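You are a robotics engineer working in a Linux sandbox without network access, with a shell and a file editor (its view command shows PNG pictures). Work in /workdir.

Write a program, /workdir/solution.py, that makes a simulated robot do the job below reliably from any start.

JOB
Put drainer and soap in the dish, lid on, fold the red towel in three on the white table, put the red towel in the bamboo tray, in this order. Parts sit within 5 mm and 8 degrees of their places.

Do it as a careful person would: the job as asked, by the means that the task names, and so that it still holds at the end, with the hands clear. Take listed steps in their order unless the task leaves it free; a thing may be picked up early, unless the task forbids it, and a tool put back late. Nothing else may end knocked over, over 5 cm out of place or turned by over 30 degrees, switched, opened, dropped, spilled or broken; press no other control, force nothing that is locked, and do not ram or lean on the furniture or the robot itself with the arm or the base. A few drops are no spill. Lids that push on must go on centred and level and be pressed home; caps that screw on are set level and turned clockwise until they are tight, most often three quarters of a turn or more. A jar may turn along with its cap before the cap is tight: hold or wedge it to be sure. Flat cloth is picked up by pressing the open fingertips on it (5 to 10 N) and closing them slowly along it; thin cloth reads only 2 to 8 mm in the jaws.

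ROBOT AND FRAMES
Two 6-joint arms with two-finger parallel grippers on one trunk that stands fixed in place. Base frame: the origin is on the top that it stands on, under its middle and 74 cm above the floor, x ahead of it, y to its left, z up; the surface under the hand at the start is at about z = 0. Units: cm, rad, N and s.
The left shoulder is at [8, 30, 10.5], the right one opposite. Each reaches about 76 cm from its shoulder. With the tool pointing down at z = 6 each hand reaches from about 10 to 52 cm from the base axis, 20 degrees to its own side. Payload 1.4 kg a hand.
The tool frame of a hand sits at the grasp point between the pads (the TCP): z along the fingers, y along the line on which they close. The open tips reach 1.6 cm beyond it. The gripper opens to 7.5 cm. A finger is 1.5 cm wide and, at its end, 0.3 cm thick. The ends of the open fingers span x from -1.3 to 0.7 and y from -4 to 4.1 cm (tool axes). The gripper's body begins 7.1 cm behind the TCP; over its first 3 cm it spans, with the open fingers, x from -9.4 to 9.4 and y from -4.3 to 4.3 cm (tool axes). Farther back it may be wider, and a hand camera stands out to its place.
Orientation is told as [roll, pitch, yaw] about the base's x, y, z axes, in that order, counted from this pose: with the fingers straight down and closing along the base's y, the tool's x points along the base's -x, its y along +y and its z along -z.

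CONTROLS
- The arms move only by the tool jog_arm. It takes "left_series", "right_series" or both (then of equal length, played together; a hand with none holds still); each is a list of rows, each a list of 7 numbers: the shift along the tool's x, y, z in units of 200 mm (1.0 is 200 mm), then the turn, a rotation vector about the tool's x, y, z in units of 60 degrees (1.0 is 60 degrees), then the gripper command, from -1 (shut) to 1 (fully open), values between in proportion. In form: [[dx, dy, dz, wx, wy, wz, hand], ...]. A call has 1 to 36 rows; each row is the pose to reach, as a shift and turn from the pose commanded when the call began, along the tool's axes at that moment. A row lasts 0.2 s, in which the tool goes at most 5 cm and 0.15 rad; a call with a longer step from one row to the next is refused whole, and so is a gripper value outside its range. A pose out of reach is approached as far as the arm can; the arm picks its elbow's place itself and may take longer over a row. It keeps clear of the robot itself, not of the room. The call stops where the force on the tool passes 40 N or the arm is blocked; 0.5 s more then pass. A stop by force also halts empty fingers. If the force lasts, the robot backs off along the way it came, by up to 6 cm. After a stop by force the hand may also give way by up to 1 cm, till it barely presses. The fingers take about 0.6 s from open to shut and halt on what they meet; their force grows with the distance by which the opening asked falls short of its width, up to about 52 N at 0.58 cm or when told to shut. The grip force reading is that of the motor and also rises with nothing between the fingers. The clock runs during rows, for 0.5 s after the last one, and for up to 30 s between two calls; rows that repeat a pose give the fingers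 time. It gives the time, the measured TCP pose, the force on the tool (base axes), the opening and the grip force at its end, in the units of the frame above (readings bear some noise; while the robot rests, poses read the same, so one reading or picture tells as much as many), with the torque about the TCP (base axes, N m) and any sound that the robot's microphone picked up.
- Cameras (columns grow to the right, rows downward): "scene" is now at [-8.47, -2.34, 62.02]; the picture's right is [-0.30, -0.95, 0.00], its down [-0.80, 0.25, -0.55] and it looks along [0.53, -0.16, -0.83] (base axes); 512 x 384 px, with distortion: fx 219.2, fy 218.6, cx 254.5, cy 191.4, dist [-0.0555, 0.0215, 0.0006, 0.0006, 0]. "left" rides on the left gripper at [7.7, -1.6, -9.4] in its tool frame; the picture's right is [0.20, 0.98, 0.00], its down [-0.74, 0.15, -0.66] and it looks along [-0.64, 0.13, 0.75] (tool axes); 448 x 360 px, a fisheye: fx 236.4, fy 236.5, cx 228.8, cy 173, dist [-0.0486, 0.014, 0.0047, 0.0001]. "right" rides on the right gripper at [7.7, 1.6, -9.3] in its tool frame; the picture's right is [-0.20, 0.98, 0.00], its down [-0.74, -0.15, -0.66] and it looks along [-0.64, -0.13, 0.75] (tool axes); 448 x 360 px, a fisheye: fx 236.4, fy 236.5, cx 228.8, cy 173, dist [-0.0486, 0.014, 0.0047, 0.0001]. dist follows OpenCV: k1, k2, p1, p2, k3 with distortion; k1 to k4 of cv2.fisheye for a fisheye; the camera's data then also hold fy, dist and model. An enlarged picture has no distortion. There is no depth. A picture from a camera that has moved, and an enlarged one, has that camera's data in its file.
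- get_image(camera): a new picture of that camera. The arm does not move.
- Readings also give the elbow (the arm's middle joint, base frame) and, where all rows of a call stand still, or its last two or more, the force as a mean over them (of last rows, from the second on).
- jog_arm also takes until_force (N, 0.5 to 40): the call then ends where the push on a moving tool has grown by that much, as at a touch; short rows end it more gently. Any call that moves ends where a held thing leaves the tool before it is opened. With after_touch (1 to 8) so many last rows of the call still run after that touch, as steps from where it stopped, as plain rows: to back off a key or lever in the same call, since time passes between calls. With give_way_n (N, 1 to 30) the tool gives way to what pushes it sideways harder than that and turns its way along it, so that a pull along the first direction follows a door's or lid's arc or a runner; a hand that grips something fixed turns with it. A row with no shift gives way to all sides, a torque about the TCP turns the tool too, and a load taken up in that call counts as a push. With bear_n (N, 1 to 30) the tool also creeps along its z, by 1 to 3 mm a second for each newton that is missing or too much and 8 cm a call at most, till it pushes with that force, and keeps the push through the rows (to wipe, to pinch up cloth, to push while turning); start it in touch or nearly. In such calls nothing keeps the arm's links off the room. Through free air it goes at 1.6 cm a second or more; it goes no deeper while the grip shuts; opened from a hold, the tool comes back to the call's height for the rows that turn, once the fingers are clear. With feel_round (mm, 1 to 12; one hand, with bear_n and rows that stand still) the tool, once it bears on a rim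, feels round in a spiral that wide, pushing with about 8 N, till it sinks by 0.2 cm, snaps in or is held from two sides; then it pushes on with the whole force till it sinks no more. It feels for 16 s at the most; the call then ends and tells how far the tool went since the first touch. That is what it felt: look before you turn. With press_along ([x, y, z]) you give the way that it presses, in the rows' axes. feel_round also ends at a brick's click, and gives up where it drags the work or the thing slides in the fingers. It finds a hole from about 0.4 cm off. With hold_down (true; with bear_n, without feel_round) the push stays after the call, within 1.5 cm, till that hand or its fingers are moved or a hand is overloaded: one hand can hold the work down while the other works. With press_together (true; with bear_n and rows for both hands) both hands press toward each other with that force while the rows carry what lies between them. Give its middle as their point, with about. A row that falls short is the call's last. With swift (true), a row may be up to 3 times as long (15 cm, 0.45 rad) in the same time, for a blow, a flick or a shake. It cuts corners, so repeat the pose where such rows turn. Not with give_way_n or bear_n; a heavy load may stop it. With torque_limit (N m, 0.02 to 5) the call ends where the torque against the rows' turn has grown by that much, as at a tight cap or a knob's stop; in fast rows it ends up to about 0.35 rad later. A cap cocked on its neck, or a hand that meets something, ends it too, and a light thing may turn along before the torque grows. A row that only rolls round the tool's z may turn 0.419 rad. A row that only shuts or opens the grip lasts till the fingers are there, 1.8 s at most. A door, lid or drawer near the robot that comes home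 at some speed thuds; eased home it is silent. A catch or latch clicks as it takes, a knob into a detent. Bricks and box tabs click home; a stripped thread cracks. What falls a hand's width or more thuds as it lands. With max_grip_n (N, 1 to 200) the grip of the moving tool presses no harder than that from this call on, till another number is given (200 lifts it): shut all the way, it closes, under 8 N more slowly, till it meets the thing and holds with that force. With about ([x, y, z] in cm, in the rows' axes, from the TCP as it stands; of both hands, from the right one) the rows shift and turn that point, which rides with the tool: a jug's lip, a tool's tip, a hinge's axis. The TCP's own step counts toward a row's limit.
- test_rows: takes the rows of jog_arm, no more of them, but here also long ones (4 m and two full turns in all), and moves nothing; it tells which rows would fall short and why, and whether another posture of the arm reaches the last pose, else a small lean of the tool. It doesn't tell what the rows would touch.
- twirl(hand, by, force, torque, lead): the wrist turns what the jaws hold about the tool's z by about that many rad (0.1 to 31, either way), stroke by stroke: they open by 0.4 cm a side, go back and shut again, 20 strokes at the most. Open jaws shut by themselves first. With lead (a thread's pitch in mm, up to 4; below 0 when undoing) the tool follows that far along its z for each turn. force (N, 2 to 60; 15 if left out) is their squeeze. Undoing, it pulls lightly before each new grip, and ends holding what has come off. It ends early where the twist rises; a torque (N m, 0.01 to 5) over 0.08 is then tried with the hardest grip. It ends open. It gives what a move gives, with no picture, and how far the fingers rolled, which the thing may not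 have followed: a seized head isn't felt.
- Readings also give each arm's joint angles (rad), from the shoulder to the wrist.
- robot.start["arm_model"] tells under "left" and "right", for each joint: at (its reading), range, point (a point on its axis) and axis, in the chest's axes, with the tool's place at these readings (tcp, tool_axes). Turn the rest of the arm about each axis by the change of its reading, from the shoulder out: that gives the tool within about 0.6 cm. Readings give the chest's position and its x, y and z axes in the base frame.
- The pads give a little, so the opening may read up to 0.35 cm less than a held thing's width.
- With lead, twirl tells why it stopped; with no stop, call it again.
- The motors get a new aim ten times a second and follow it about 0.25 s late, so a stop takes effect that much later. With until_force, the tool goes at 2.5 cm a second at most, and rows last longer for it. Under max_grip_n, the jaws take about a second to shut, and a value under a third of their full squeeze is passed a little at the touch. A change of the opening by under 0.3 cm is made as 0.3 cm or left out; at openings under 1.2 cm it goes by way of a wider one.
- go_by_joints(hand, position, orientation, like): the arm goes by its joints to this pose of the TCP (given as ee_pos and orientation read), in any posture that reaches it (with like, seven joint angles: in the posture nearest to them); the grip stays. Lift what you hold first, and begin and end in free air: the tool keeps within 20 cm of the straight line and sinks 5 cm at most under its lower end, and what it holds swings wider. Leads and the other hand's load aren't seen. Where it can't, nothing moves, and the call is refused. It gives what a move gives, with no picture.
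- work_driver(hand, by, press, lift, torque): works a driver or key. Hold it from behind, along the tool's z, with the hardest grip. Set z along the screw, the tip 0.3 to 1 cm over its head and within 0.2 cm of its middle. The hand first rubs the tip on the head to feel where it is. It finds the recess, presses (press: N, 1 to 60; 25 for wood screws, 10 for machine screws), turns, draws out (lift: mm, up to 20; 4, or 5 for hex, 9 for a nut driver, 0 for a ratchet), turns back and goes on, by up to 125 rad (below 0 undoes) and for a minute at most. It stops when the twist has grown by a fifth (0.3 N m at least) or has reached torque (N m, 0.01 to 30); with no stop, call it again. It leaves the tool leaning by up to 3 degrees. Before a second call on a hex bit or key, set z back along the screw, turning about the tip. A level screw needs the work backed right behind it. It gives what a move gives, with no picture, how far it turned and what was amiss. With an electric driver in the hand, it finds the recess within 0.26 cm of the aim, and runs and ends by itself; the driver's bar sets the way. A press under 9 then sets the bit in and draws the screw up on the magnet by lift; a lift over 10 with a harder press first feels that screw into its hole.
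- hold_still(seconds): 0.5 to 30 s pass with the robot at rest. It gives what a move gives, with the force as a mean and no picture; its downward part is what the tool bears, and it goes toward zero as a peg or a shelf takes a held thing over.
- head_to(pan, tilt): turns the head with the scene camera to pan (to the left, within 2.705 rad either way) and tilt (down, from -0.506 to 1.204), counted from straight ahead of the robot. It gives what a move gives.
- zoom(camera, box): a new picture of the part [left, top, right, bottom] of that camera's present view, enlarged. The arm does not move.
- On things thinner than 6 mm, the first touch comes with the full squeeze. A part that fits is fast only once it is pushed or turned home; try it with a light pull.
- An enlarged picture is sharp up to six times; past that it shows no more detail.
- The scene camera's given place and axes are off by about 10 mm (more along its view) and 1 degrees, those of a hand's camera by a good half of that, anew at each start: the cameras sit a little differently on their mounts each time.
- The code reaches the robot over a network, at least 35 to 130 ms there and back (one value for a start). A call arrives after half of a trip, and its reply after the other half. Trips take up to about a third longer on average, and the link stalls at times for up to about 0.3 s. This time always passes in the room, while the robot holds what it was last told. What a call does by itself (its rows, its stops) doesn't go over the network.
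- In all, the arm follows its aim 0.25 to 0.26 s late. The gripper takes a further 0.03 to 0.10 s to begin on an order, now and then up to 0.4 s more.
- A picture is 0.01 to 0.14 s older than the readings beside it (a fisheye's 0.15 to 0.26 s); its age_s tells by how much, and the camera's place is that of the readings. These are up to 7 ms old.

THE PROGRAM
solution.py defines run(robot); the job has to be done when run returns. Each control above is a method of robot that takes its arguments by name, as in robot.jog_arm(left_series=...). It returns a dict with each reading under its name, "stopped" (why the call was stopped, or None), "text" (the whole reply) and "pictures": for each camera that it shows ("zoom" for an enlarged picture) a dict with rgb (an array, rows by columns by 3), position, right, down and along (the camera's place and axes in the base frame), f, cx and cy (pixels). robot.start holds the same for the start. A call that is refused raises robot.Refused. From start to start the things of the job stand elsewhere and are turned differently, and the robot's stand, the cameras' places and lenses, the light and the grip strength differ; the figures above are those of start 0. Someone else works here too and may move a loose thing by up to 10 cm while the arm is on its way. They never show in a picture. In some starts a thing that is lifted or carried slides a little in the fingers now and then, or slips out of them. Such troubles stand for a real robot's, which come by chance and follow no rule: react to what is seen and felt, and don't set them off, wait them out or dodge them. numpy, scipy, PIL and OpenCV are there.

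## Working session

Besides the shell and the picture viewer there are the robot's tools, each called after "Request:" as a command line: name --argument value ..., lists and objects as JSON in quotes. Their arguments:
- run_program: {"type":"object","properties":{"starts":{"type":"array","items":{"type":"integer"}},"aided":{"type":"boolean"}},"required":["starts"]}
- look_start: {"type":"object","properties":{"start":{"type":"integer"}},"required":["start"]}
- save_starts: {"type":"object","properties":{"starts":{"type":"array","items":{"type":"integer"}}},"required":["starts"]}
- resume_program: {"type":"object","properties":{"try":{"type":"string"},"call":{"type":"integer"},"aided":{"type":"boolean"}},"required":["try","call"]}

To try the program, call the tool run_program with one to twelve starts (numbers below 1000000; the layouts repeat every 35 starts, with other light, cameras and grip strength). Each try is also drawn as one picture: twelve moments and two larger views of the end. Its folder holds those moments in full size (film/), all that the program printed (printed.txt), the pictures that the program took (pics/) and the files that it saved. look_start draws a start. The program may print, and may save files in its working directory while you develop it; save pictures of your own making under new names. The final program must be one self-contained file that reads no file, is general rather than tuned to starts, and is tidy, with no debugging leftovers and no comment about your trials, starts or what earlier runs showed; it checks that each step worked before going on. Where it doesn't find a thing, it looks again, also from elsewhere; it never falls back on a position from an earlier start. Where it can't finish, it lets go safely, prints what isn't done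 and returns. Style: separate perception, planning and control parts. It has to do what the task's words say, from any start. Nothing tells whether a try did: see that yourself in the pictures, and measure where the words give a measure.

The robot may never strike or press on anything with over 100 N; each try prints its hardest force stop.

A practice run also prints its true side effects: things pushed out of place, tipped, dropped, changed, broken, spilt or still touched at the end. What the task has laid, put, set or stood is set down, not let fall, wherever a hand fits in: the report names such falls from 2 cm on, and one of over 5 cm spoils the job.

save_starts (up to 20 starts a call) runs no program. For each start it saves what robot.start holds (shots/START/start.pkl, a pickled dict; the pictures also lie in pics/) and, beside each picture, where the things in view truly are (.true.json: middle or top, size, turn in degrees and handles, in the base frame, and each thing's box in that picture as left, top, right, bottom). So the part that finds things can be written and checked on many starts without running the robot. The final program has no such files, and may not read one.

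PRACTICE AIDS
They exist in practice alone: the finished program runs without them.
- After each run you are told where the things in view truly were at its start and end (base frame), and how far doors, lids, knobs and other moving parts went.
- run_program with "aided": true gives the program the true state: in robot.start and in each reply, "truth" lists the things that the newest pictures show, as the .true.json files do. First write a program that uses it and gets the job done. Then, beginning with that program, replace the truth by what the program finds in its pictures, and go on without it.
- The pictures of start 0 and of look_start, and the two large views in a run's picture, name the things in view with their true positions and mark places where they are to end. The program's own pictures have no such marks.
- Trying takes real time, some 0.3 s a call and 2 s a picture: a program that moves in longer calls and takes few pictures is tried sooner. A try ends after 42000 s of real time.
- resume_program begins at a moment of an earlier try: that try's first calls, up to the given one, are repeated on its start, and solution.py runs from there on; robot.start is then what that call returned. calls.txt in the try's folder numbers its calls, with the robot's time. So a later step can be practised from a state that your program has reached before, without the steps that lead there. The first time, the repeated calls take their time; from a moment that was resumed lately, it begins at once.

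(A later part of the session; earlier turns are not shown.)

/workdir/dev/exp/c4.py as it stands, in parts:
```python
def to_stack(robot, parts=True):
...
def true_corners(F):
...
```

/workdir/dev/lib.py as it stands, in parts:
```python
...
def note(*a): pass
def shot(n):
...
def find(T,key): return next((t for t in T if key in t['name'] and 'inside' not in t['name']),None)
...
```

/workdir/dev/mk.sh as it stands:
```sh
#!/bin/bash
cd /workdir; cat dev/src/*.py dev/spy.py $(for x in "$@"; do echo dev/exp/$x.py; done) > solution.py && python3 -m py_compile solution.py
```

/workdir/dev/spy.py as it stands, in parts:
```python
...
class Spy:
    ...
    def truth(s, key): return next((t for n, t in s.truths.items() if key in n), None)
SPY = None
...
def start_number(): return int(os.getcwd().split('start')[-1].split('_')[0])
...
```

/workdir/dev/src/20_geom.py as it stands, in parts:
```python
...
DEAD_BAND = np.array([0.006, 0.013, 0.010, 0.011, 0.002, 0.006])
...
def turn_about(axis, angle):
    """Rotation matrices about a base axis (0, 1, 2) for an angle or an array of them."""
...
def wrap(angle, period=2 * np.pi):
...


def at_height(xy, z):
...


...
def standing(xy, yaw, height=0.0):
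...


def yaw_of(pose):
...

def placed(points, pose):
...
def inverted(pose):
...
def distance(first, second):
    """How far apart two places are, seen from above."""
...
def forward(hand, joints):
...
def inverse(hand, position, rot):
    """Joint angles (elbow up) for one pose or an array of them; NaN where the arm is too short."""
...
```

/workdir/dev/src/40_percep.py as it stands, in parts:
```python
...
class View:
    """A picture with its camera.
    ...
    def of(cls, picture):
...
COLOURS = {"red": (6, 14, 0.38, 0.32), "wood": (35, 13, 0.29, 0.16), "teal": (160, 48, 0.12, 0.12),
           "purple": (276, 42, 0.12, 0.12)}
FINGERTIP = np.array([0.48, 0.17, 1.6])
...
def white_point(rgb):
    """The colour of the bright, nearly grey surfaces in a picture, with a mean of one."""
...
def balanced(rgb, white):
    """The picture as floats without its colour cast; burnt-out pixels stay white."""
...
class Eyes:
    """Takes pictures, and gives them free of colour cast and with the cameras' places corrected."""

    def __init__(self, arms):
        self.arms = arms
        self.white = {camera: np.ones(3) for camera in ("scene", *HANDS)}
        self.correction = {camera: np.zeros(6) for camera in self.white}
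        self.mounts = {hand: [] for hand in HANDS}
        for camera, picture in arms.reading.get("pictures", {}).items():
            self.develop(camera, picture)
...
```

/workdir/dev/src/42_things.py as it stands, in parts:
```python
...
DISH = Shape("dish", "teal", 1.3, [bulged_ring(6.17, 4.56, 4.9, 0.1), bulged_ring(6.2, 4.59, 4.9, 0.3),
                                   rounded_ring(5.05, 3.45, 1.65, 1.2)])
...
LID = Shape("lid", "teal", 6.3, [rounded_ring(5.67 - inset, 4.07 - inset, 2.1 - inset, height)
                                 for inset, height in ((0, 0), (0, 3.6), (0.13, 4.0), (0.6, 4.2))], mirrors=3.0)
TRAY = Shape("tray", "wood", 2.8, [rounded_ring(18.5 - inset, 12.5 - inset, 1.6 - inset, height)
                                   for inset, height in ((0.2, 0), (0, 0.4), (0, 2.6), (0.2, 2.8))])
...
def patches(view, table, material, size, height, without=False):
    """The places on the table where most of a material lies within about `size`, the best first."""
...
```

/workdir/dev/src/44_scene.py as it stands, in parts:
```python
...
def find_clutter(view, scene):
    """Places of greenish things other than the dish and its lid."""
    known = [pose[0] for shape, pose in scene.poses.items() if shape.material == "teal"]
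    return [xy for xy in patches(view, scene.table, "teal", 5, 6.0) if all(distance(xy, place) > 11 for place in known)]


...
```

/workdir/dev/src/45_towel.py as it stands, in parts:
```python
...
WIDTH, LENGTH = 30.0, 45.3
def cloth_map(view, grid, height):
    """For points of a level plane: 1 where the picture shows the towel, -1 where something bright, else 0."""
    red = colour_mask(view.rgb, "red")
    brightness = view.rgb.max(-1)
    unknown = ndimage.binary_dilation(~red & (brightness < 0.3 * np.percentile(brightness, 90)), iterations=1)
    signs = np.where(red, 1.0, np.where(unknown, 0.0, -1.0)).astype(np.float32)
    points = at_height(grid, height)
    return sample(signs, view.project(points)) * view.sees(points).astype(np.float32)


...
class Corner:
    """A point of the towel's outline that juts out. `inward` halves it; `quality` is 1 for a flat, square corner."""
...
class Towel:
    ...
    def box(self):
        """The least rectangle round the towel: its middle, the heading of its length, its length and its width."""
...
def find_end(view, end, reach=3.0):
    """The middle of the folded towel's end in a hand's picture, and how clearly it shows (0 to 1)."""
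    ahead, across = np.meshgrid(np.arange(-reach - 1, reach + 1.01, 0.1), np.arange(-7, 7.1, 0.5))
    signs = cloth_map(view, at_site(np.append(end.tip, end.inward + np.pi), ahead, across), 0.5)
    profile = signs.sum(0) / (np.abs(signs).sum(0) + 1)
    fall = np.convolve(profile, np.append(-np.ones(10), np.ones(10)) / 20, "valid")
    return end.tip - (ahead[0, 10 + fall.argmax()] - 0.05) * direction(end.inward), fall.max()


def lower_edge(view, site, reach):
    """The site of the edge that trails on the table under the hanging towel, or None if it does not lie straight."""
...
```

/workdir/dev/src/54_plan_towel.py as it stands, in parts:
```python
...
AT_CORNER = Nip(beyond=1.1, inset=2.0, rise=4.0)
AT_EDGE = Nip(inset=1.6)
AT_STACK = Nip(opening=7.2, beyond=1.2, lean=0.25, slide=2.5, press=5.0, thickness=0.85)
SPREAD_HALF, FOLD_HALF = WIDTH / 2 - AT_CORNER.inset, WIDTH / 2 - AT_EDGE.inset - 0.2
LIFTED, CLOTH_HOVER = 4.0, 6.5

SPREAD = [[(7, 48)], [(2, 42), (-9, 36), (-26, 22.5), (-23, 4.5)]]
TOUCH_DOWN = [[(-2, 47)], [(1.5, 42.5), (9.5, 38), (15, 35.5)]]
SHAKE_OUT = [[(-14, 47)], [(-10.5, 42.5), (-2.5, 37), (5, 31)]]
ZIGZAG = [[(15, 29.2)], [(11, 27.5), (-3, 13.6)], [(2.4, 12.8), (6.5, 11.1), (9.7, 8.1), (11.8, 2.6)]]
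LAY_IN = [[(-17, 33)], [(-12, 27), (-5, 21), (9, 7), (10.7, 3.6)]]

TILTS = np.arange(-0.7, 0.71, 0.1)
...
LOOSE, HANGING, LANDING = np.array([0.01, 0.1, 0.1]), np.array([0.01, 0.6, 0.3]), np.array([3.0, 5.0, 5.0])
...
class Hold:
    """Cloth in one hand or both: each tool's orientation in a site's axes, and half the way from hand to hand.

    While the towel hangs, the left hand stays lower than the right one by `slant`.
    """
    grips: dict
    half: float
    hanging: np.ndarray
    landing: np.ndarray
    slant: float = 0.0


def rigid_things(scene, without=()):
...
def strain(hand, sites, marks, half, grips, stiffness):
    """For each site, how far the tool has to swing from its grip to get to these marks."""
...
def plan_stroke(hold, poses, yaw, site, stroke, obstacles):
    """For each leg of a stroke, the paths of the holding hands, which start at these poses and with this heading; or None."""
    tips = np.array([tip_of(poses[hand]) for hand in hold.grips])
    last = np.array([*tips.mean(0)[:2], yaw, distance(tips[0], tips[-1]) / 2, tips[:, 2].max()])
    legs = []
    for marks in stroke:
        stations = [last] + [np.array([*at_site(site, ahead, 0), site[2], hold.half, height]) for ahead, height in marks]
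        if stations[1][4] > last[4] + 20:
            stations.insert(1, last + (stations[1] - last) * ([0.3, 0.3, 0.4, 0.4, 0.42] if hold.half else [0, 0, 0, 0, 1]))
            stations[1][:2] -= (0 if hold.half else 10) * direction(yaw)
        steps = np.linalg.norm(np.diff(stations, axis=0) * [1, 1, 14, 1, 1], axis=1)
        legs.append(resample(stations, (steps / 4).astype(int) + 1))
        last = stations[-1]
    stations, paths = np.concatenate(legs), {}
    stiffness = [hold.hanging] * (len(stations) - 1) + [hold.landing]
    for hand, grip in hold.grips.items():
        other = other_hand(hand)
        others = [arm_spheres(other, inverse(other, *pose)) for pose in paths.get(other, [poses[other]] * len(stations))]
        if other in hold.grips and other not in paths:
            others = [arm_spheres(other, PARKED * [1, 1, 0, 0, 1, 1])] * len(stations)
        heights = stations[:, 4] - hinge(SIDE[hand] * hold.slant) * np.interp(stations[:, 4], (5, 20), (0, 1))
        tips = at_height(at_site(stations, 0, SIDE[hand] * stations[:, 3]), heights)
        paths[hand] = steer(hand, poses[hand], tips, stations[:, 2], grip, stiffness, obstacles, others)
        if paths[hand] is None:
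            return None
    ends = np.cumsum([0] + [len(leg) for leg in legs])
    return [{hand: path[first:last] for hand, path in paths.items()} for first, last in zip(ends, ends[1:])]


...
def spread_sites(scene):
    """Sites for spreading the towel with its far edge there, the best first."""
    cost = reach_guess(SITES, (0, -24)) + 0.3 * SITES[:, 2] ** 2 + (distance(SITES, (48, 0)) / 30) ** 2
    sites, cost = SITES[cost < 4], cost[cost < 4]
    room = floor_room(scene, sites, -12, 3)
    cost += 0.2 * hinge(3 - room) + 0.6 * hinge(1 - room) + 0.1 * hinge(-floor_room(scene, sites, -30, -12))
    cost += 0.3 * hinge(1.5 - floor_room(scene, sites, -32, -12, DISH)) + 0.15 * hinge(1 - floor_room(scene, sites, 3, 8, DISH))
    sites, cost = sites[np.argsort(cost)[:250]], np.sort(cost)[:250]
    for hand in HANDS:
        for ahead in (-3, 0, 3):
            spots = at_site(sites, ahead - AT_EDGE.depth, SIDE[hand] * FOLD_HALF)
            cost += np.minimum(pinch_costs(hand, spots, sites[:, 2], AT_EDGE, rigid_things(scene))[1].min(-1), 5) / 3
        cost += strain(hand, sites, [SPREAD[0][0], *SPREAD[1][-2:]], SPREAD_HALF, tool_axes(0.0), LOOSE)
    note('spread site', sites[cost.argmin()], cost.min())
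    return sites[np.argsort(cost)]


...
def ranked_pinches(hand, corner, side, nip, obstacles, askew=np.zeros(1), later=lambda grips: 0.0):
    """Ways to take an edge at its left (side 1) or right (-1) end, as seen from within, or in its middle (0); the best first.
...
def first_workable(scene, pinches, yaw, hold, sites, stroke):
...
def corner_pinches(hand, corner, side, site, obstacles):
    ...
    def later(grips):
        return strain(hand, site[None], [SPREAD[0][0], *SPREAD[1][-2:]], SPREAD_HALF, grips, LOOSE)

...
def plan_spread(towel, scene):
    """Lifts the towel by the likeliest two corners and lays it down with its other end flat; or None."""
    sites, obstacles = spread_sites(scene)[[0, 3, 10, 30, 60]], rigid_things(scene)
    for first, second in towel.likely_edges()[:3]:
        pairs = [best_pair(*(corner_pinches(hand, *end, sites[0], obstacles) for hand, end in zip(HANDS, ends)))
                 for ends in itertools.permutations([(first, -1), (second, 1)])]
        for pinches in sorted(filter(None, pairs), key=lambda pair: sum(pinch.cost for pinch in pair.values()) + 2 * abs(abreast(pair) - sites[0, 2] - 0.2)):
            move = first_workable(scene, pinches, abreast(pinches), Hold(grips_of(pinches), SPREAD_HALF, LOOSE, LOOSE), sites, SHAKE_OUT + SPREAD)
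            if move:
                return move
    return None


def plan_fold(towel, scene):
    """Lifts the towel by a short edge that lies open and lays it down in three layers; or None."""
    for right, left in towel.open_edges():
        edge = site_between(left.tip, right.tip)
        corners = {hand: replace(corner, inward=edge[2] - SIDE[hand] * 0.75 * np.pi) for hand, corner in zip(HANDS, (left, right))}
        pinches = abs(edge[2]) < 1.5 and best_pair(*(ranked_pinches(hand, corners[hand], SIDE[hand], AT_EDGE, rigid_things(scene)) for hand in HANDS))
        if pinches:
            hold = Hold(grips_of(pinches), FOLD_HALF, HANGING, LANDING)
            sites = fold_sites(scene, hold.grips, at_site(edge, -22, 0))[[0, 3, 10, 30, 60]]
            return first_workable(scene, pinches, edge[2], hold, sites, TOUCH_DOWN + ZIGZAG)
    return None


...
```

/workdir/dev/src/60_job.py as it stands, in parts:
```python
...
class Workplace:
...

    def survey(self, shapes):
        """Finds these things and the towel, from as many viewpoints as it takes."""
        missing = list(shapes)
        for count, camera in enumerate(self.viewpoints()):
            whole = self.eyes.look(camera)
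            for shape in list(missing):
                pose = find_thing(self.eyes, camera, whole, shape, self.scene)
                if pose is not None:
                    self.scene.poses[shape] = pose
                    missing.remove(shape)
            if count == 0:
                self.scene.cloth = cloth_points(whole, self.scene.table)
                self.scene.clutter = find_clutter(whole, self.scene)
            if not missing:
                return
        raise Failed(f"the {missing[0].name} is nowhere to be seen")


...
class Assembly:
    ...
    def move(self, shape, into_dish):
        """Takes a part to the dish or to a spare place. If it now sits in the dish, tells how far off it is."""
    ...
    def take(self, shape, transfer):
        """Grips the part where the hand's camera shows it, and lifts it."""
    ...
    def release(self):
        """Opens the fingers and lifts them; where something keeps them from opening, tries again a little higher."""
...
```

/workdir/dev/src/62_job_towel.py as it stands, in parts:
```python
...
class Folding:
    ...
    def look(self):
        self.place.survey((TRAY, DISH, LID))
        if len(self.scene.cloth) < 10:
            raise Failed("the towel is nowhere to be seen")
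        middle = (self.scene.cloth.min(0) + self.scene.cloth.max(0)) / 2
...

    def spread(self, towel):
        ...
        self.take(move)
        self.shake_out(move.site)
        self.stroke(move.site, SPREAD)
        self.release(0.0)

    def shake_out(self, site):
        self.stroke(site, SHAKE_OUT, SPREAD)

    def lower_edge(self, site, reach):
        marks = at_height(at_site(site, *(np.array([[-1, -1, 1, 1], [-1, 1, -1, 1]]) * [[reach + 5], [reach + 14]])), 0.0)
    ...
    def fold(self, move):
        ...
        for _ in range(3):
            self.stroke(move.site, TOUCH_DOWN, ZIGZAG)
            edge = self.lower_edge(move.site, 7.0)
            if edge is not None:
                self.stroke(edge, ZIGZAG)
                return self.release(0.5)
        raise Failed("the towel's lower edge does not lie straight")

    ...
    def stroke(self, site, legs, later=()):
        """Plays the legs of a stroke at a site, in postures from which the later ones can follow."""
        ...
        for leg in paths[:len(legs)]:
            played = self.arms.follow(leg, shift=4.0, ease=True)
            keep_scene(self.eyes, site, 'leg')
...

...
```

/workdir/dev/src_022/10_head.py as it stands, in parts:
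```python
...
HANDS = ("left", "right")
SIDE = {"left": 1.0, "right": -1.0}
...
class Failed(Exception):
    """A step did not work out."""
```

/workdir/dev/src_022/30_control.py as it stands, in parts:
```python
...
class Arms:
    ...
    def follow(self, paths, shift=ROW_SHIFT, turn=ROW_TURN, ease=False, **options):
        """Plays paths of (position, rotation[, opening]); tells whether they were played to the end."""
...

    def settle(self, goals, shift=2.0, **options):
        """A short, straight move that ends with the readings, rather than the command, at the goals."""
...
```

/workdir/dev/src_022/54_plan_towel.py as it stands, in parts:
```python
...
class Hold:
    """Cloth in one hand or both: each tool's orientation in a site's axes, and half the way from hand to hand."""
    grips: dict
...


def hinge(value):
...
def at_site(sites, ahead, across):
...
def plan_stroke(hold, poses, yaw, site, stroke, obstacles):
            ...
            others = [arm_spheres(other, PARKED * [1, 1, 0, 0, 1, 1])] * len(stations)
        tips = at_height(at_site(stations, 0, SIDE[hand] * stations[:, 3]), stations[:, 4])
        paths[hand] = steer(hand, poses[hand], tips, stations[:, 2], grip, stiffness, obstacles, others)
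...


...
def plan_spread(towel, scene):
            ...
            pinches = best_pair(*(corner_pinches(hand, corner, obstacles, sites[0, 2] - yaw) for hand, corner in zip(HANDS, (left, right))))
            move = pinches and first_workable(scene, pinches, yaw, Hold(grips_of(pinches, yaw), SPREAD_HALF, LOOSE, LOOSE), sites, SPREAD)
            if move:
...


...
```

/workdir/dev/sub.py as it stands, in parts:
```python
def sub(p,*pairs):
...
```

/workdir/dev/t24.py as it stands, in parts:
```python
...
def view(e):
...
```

View /workdir/dev/t.png

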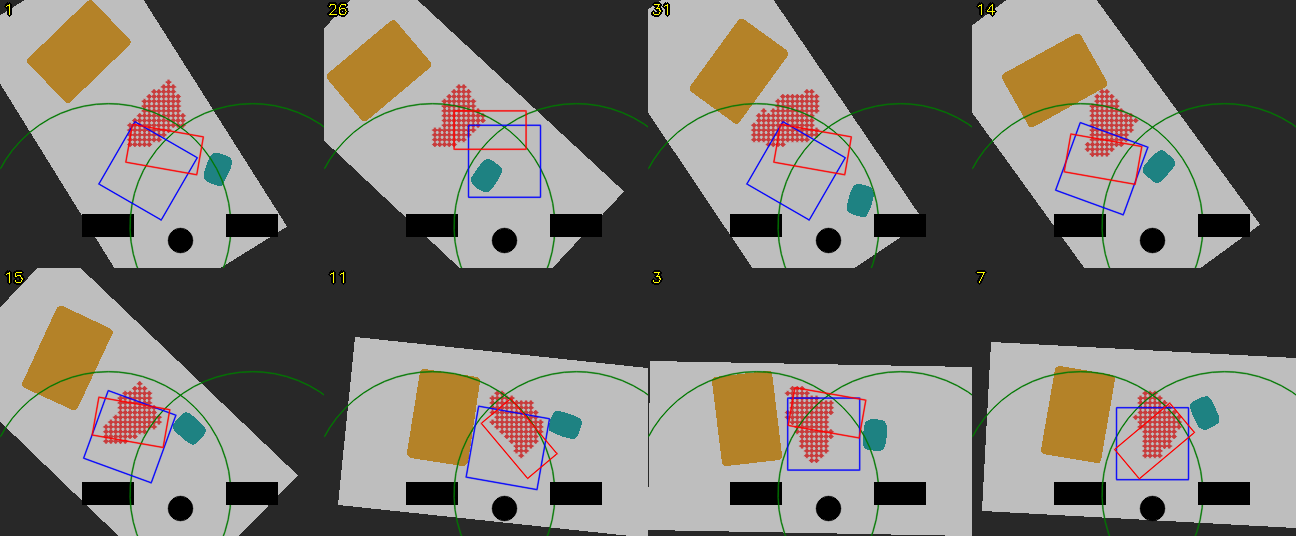

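```bash
cd /workdir/dev && rm -rf src_023 && cp -r src src_023 && cat sub.py
python3 - <<'EOF'
from sub import sub
sub('src/54_plan_towel.py',
("SPREAD_HALF, FOLD_HALF = WIDTH / 2 - AT_CORNER.inset, WIDTH / 2 - AT_EDGE.inset - 0.2","SPREAD_HALF, FOLD_HALF = WIDTH / 2 - AT_CORNER.inset + 1.1, WIDTH / 2 - AT_EDGE.inset - 0.2"),
("""SPREAD = [[(7, 48)], [(2, 42), (-9, 36), (-26, 22.5), (-23, 4.5)]]
TOUCH_DOWN = [[(-2, 47)], [(1.5, 42.5), (9.5, 38), (15, 35.5)]]
SHAKE_OUT = [[(-14, 47)], [(-10.5, 42.5), (-2.5, 37), (5, 31)]]
ZIGZAG = [[(15, 29.2)], [(11, 27.5), (-3, 13.6)], [(2.4, 12.8), (6.5, 11.1), (9.7, 8.1), (11.8, 2.6)]]
LAY_IN = [[(-17, 33)], [(-12, 27), (-5, 21), (9, 7), (10.7, 3.6)]]
""","""SPREAD = [[(-6, 38)], [(3, 47.5)], [(-2, 42.5), (-13, 36.5), (-26, 23), (-23, 5)]]
TOUCH_DOWN = [[(-2, 46.5)], [(1.5, 43), (9.5, 38.5), (15, 36)]]
FIRST_LAYER = [[(15, 29.7)]]
ZIGZAG = [[(11, 28), (-3, 14.1)], [(2.4, 13.3), (6.5, 11.6), (9.7, 8.6), (11.8, 3.1)]]
LAY_IN = [[(-18, 32.5)], [(-13, 27.5), (-6, 21.5), (8, 7.5), (9.5, 4.1)]]
SPREAD_ENDS = [SPREAD[1][0], *SPREAD[2][-2:]]
"""),
('''    """Cloth in one hand or both: each tool's orientation in a site's axes, and half the way from hand to hand.

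    While the towel hangs, the left hand stays lower than the right one by `slant`.
    """''','''    """Cloth in one hand or both: each tool's orientation in a site's axes, and half the way from hand to hand."""'''),
("    slant: float = 0.0\n",""),
("""        heights = stations[:, 4] - hinge(SIDE[hand] * hold.slant) * np.interp(stations[:, 4], (5, 20), (0, 1))
        tips = at_height(at_site(stations, 0, SIDE[hand] * stations[:, 3]), heights)""","""        tips = at_height(at_site(stations, 0, SIDE[hand] * stations[:, 3]), stations[:, 4])"""),
("cost += strain(hand, sites, [SPREAD[0][0], *SPREAD[1][-2:]], SPREAD_HALF","cost += strain(hand, sites, SPREAD_ENDS, SPREAD_HALF"),
("strain(hand, site[None], [SPREAD[0][0], *SPREAD[1][-2:]], SPREAD_HALF","strain(hand, site[None], SPREAD_ENDS, SPREAD_HALF"),
("sites, SHAKE_OUT + SPREAD)","sites, SPREAD)"),
("TOUCH_DOWN + ZIGZAG)","TOUCH_DOWN + FIRST_LAYER + ZIGZAG)"),
)
sub('src/62_job_towel.py',
("        self.shake_out(move.site)\n",""),
("""    def shake_out(self, site):
        self.stroke(site, SHAKE_OUT, SPREAD)

""",""),
("""            self.stroke(move.site, TOUCH_DOWN, ZIGZAG)
            edge = self.lower_edge(move.site, 7.0)
            if edge is not None:
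                self.stroke(edge, ZIGZAG)
""","""            self.stroke(move.site, TOUCH_DOWN, FIRST_LAYER + ZIGZAG)
            edge = self.lower_edge(move.site, 7.0)
            if edge is not None:
                self.stroke(edge, FIRST_LAYER, ZIGZAG)
                settled = self.lower_edge(edge, 3.0)
                self.stroke(edge if settled is None else settled, ZIGZAG)
"""),
("played = self.arms.follow(leg, shift=4.0, ease=True)","played = self.arms.follow({hand: self.arms.leading(hand, path) for hand, path in leg.items()}, shift=4.0, ease=True)"),
("        self.place.survey((TRAY, DISH, LID))\n","        self.place.survey((TRAY, LID), needed=False)\n        self.scene.poses[DISH] = standing(self.scene.poses[LID][0], yaw_of(self.scene.poses[LID]))\n"),
)
sub('src/30_control.py',
('''    def settle(self, goals''','''    def leading(self, hand, path):
        """The commands that keep the readings on a path of poses in spite of the joints' friction."""
        commands, last = [], self.joints(hand)
        lead = np.nan_to_num(inverse(hand, *self.aim[hand]) - last)
        for joints in (inverse(hand, *pose) for pose in path):
            lead, last = np.clip(lead + DEAD_BAND * (joints - last) / 0.004, -DEAD_BAND, DEAD_BAND), joints
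            commands.append(forward(hand, joints + lead))
        return commands

    def settle(self, goals'''))
sub('src/60_job.py',
('''    def survey(self, shapes):
        """Finds these things and the towel, from as many viewpoints as it takes."""''','''    def survey(self, shapes, needed=True):
        """Finds the towel and these things; if they are needed, from as many viewpoints as it takes."""'''),
("            if not missing:\n","            if not missing or not needed:\n"))
sub('src/45_towel.py',
("np.arange(-7, 7.1, 0.5))","np.arange(-2.5, 2.6, 0.25))"),
("""    unknown = ndimage.binary_dilation(~red & (brightness < 0.3 * np.percentile(brightness, 90)), iterations=1)
""","""    limit = np.where(ndimage.maximum_filter(view.hidden | np.zeros_like(red), 41), 0.3, 0.15)
    unknown = ndimage.binary_dilation(~red & (brightness < limit * np.percentile(brightness, 90)), iterations=1)
"""))
sub('src/40_percep.py',('''"purple": (276, 42, 0.12, 0.12)}''','''"purple": (276, 42, 0.12, 0.12), "leaf": (150, 40, 0.25, 0.25)}'''))
sub('src/44_scene.py',('patches(view, scene.table, "teal", 5, 6.0)','patches(view, scene.table, "leaf", 5, 6.0)'))
EOF
cat > t31.py <<'EOF'
from lib import *
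for n in range(35):
    st=shot(n); T=st['truth']; t=find(T,'table'); table=standing(t['top'][:2],np.radians(t['yaw']))
    v=View.of(st['pictures']['scene']); v.rgb=balanced(v.rgb,white_point(v.rgb)); v.hidden=np.zeros(v.rgb.shape[:2],bool)
    known=[find(T,k)['centre'] for k in ('dish','lid') if find(T,k)]
    f=lambda m:[tuple(xy.round()) for xy in patches(v,table,m,5,6.0) if all(distance(xy,k)>11 for k in known)]
    oth=[(t['name'],np.round(t.get('centre',t.get('top'))),t.get('size')) for t in T if not any(k in t['name'] for k in ('table','dish','lid','soap','drainer','towel','tray'))]
    print(n,np.array(f('teal')).tolist(),np.array(f('leaf')).tolist(),oth)
EOF
python3 t31.py | cut -c1-260
```

```text
def sub(p,*pairs):
    p='/workdir/dev/'+p; s=open(p).read()
    for a,b in pairs:
        assert a in s,(p,a); s=s.replace(a,b)
    open(p,'w').write(s)
0 [[-10.0, -45.0], [48.0, -20.0], [73.0, 66.0], [45.0, -12.0]] [[-10.0, -45.0]] []
1 [[-20.0, 16.0], [86.0, 64.0], [94.0, 66.0], [26.0, 44.0], [35.0, 48.0], [-6.0, -13.0], [19.0, -24.0]] [[-20.0, 16.0]] []
2 [[-32.0, -11.0], [35.0, -14.0], [48.0, 11.0]] [[-32.0, -11.0]] []
3 [[-3.0, -56.0]] [[-3.0, -56.0]] []
4 [[-14.0, -44.0]] [[-14.0, -44.0]] []
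5 [[-10.0, -46.0]] [[-10.0, -46.0]] []
6 [[-30.0, -18.0], [14.0, -42.0], [-2.0, -32.0]] [[-30.0, -18.0]] []
7 [[-0.0, -61.0]] [[-0.0, -60.0]] []
8 [[0.0, -49.0]] [[0.0, -48.0]] []
9 [[2.0, -57.0]] [[2.0, -56.0]] []
10 [[10.0, -59.0]] [[10.0, -58.0]] [('succulent', array([  8., -57.,   5.]), [8.4, 8.4, 10.5])]
11 [[-6.0, -61.0]] [[-6.0, -61.0]] [('succulent', array([ -6., -61.,   5.]), [8.4, 8.4, 10.5])]
12 [[-14.0, -50.0]] [[-14.0, -50.0]] []
13 [[-25.0, -5.0], [22.0, -26.0], [-13.0, -14.0], [6.0, -12.0], [-4.0, -22.0], [26.0, 46.0]] [[-24.0, -4.0]] []
14 [[-24.0, 10.0], [-7.0, -17.0], [16.0, -28.0], [93.0, 64.0], [87.0, 53.0]] [[-24.0, 10.0]] []
15 [[-6.0, -24.0], [18.0, -28.0], [-13.0, -18.0], [-18.0, 8.0]] [] []
16 [] [] [('succulent', array([  4., -67.,   5.]), [8.4, 8.4, 10.5])]
17 [[-10.0, -50.0]] [[-10.0, -50.0]] []
18 [[-30.0, -14.0]] [[-29.0, -14.0]] []
19 [[2.0, -50.0]] [[2.0, -50.0]] [('succulent', array([  3., -50.,   5.]), [8.4, 8.4, 10.5])]
20 [[-14.0, -46.0]] [[-14.0, -46.0]] []
21 [] [] []
22 [[-5.0, -50.0]] [[-5.0, -50.0]] []
23 [[38.0, -58.0]] [] [('succulent', array([-11., -59.,   5.]), [8.4, 8.4, 10.5])]
24 [] [] [('lint roller', array([ 9., 53.,  3.]), [21.7, 5.1, 5.1])]
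25 [[-7.0, -52.0]] [[-7.0, -52.0]] []
26 [[-19.0, -3.0]] [] []
27 [[-7.0, -56.0]] [[-7.0, -56.0]] []
28 [[-30.0, -14.0], [36.0, 52.0]] [[-30.0, -14.0]] []
29 [[-10.0, -52.0]] [[-10.0, -52.0]] []
30 [[-4.0, -50.0]] [[-4.0, -50.0]] []
31 [[-22.0, 19.0]] [[-22.0, 19.0]] []
32 [[-4.0, -54.0]] [[-4.0, -54.0]] []
33 [[12.0, -50.0], [31.0, -37.0], [44.0, -36.0]] [[12.0, -49.0]] [('succulent', array([ 11., -45.,   5.]), [8.4, 8.4, 10.5])]
34 [[-12.0, -52.0]] [[-12.0, -51.0]] []
```

```bash
cd /workdir/dev && cat > t32.py <<'EOF'
from lib import *
seen=set()
for d in sorted(glob.glob('/workdir/runs/02[0-3]_start*'))+sorted(glob.glob('/workdir/runs/008_start*')):
    n=int(d.split('start')[-1])
    if n%35 in seen: continue
    try: st,log=pickle.load(open(d+'/log.pkl','rb'))
    except Exception as e: continue
    seen.add(n%35); T={}
    for e in log[:14]:
        for t in e[-1].get('truth',[]): T.setdefault(t['name'],t)
    tb=find(T.values(),'table'); P=inverted(standing(tb['top'][:2],np.radians(tb['yaw'])))
    print(n,[(k[:12],np.round(t.get('centre',t.get('top')))[:2].tolist(),placed(np.array(t.get('centre',t.get('top'))),P)[:2].round().tolist(),t.get('yaw')) for k,t in T.items() if not any(w in k for w in ('table','dish','lid','soap','drainer','towel','inside'))])
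EOF
python3 t32.py | cut -c1-260; ls ../runs/023_start39 | head -50; cat ../runs/023_start39/printed.txt | head -30
```

```text
0 []
10 []
11 [('bamboo tray', [38.0, 25.0], [29.0, -6.0], 81.0)]
19 []
2 []
25 [('bamboo tray', [39.0, 36.0], [28.0, -10.0], 84.0)]
33 []
34 []
4 []
5 [('bamboo tray', [40.0, 38.0], [32.0, -3.0], 59.0)]
6 []
8 []
22 []
9 []
122 []
167 [('bamboo tray', [42.0, 25.0], [25.0, -11.0], 67.0)]
195 []
204 []
21 [('bamboo tray', [40.0, 30.0], [34.0, -13.0], 105.0)]
58 [('bamboo tray', [40.0, 37.0], [40.0, -12.0], 102.0)]
82 []
94 []
016_drainer.jpg
018_drainer.jpg
022_drainer.jpg
calls.txt
film
film.png
log.pkl
out.txt
pics
printed.txt
solution.pyTraceback (most recent call last):
  File "/workdir/dev/t32.py", line 11, in <module>
    tb=find(T.values(),'table'); P=inverted(standing(tb['top'][:2],np.radians(tb['yaw'])))
                                                     ~~^^^^^^^
TypeError: 'NoneType' object is not subscriptable
```

```bash
cd /workdir/dev && cat > t32.py <<'EOF'
from lib import *
seen=set()
for d in sorted(glob.glob('/workdir/runs/02[0-3]_start*'))[::-1]+sorted(glob.glob('/workdir/runs/008_start*')):
    n=int(d.split('start')[-1])
    if n%35 in seen: continue
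    try: st,log=pickle.load(open(d+'/log.pkl','rb'))
    except Exception as e: continue
    seen.add(n%35); T={}
    for e in log:
        for t in e[-1].get('truth',[]): T.setdefault(t['name'],t)
    tb=find(shot(n%35)['truth'],'table'); P=inverted(standing(tb['top'][:2],np.radians(tb['yaw'])))
    print(n%35,[(k[:12],np.round(t.get('centre',t.get('top')))[:2].tolist(),placed(np.array(t.get('centre',t.get('top'))),P)[:2].round().tolist(),t.get('yaw')) for k,t in T.items() if not any(w in k for w in ('table','dish','lid','soap','drainer','towel','inside'))])
EOF
python3 t32.py | cut -c1-260
```

```text
33 []
29 []
22 [('bamboo tray', [47.0, 39.0], [35.0, -10.0], 67.0), ('lint roller', [11.0, 66.0], [56.0, 30.0], 85.0)]
5 [('bamboo tray', [40.0, 38.0], [32.0, -3.0], 59.0), ('succulent', [-11.0, -46.0], [-61.0, 28.0], 77.0), ('lint roller', [14.0, 68.0], [56.0, 30.0], 81.0)]
10 [('bamboo tray', [31.0, 44.0], [34.0, -12.0], 109.0), ('succulent', [8.0, -57.0], [-61.0, 28.0], 100.0), ('lint roller', [-14.0, 58.0], [56.0, 30.0], 104.0)]
9 [('succulent', [2.0, -54.0], [-61.0, 28.0], 92.0), ('bamboo tray', [35.0, 44.0], [36.0, -8.0], 87.0)]
4 []
2 [('bamboo tray', [56.0, 55.0], [41.0, -7.0], 52.0), ('lint roller', [34.0, 88.0], [56.0, 30.0], 60.0)]
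0 [('succulent', [-10.0, -44.0], [-61.0, 28.0], 76.0), ('bamboo tray', [47.0, 47.0], [42.0, -6.0], 97.0), ('lint roller', [17.0, 69.0], [56.0, 30.0], 80.0)]
21 [('bamboo tray', [40.0, 30.0], [34.0, -13.0], 105.0), ('succulent', [-1.0, -64.0], [-61.0, 28.0], 90.0)]
19 [('succulent', [3.0, -50.0], [-61.0, 28.0], 92.0), ('bamboo tray', [29.0, 52.0], [40.0, -2.0], 85.0), ('lint roller', [-3.0, 67.0], [56.0, 30.0], 96.0)]
17 [('succulent', [-10.0, -49.0], [-61.0, 28.0], 76.0), ('bamboo tray', [49.0, 40.0], [39.0, -8.0], 66.0), ('lint roller', [16.0, 66.0], [56.0, 30.0], 80.0)]
24 [('lint roller', [9.0, 53.0], [56.0, 30.0], 81.0), ('succulent', [-15.0, -62.0], [-61.0, 28.0], 77.0), ('bamboo tray', [45.0, 19.0], [31.0, -12.0], 67.0)]
12 [('succulent', [-15.0, -50.0], [-61.0, 28.0], 78.0), ('bamboo tray', [42.0, 43.0], [41.0, -8.0], 66.0)]
23 [('bamboo tray', [40.0, 37.0], [40.0, -12.0], 102.0)]
8 [('succulent', [-1.0, -49.0], [-61.0, 28.0], 88.0), ('bamboo tray', [37.0, 38.0], [28.0, -7.0], 90.0)]
20 []
27 [('bamboo tray', [42.0, 25.0], [25.0, -11.0], 67.0)]
25 [('bamboo tray', [39.0, 36.0], [28.0, -10.0], 84.0), ('succulent', [-7.0, -48.0], [-61.0, 28.0], 84.0)]
6 [('bamboo tray', [43.0, 44.0], [29.0, -3.0], 58.0)]
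34 []
11 [('bamboo tray', [38.0, 25.0], [29.0, -6.0], 81.0)]
1 []
3 []
7 []
```

View /workdir/runs/023_start39/film.png

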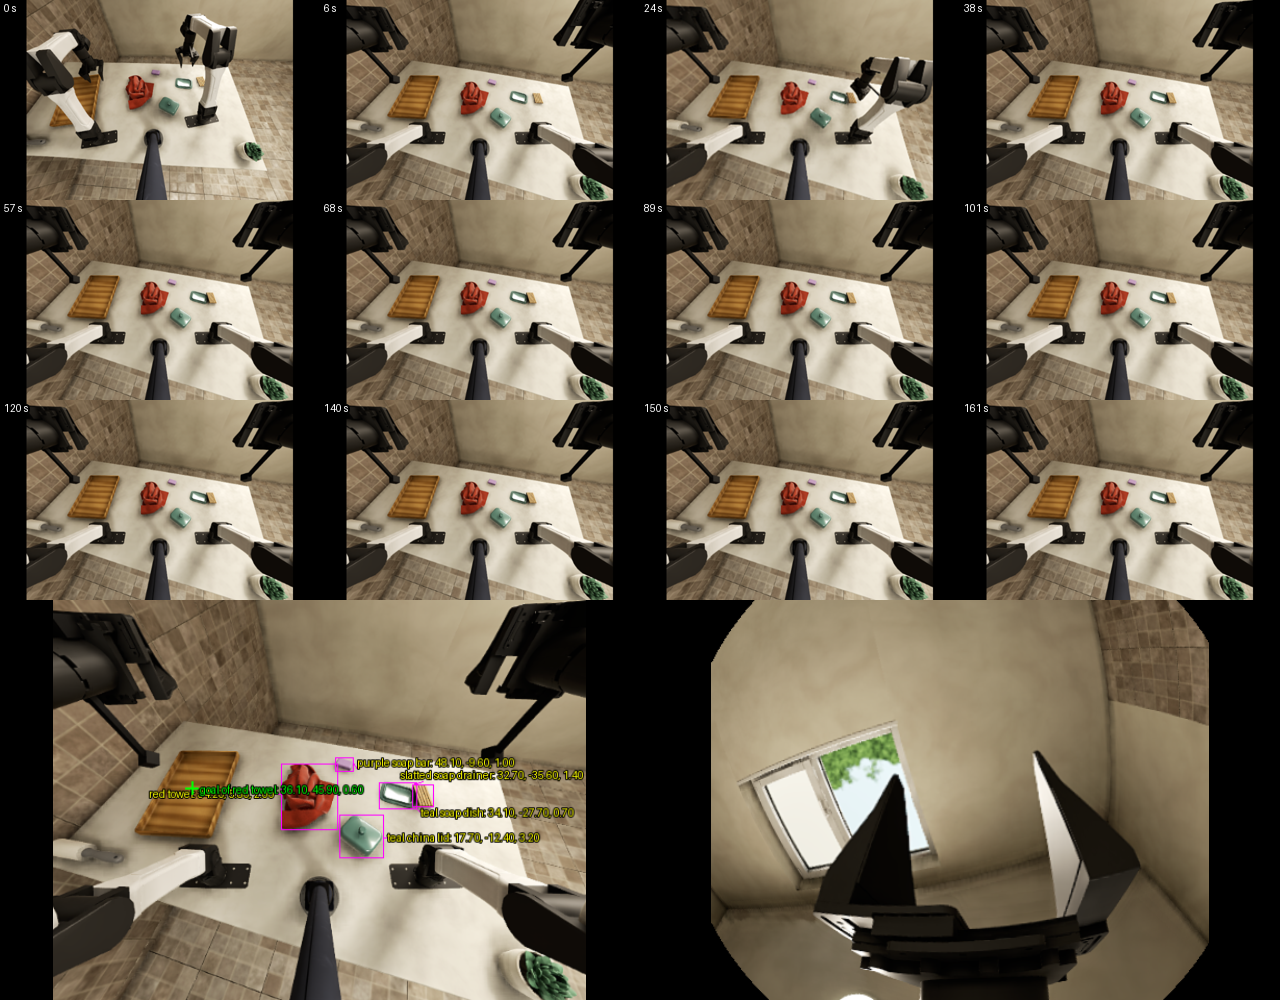

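```bash
cd /workdir/dev && cat > exp/e13.py <<'EOF'
VARIANTS = [(0, 0, 0), (2.5, 0, 0.15), (4, 0, 0.24), (0, 0.35, 0), (2.5, 0.3, 0.15), (3.3, 0, 0.1)]
STARTS = [38, 41, 46, 48, 49, 50, 51, 53, 60, 63, 65, 42]
def plan_carry(stack, goal, scene, sides, variant):
    offset, roll, skew = variant; options = []
    for hand, side in itertools.product(HANDS, sides):
        outward = stack[2] + side * np.pi / 2
        end, yaw = Corner(at_site(stack, -offset, side * stack[3] / 2), outward + np.pi), outward + side * skew
        sites = np.array([[*goal[:2], outward + wrap(goal[2] - outward, np.pi) + turn] for turn in (-np.pi, 0, np.pi)])
        sites[:, :2] = at_site(sites, 9.5, side * offset); sites[:, 2] += side * skew; sites[:, :2] = at_site(sites, -9.5, 0)
        for pinch in ranked_pinches(hand, end, 0, AT_STACK, rigid_things(scene)):
            grips = {hand: turn_about(2, -side * skew) @ turn_about(0, side * roll) @ pinch.grip}
            costs = pinch.cost + strain(hand, sites, [LAY_IN[0][0], LAY_IN[1][1]], 0.0, grips[hand], 3 * HANGING)
            costs += strain(hand, sites, LAY_IN[1][-1:], 0.0, grips[hand], LANDING * [0.2, 1, 1]) + 0.05 * (sites[:, 2] - yaw) ** 2
            options += [(cost, {hand: pinch}, yaw, grips, site, side) for cost, site in zip(costs, sites) if cost < 4]
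    for cost, pinches, yaw, grips, site, side in sorted(options, key=lambda option: option[0])[:8]:
        move = first_workable(scene, pinches, yaw, Hold(grips, 0.0, HANGING, LANDING * [0.2, 1, 1]), [site], LAY_IN)
        if move:
            note('stow', cost, yaw, site, side, [np.arcsin(p.grip[1, 2]) for p in pinches.values()])
            return move, side
    return None, 0
def measure(F, tag, goal):
    C = true_corners(F); L = (C[:, :2] - goal[:2]) @ turn_about(2, goal[2])[:2, :2]
    a, b = sorted([L[:2], L[2:]], key=lambda e: e[:, 0].mean()); a, b = (e[np.argsort(e[:, 1])] for e in (a, b))
    note('M', tag, 'bottom', a, 'top', b, 'len', distance(*a), distance(*b), SPY.truth('towel')['lies_open'], SPY.truth('towel')['top_z'])
@guarded
def run(robot):
    variant = VARIANTS[STARTS.index(start_number()) % 6]
    F, towel = to_stack(robot); fold_yaw, sides = F.yaw, (1, -1); note('VARIANT', variant)
    for k in range(3):
        middle, along, length, _ = towel.box(); fold_yaw += wrap(along + np.pi / 2 - fold_yaw, np.pi)
        stack = np.array([*middle, fold_yaw, length]); tray = F.scene.poses[TRAY]
        if k == 0: measure(F, 'fold', stack)
        move = None
        if k < 2:
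            goal = np.array([*middle, along]); move, side = plan_carry(stack, goal, F.scene, sides, variant)
        last = move is None
        if last:
            goal = np.array([*tray[0][:2], yaw_of(tray)]); move, side = plan_carry(stack, goal, F.scene, (1, -1), variant)
            if move is None: raise Failed('no stow')
        F.take(move); F.stroke(move.site, LAY_IN); F.release(0.5, 6.0)
        fold_yaw += move.site[2] - move.yaw; sides = (-side,)
        towel = F.look(); measure(F, f'{"tray" if last else "table"} side {side}', np.array([*goal[:2], fold_yaw]))
        if last: break
    note('DONE')
EOF
./mk.sh c4 e13
```

```text
(no output)
```

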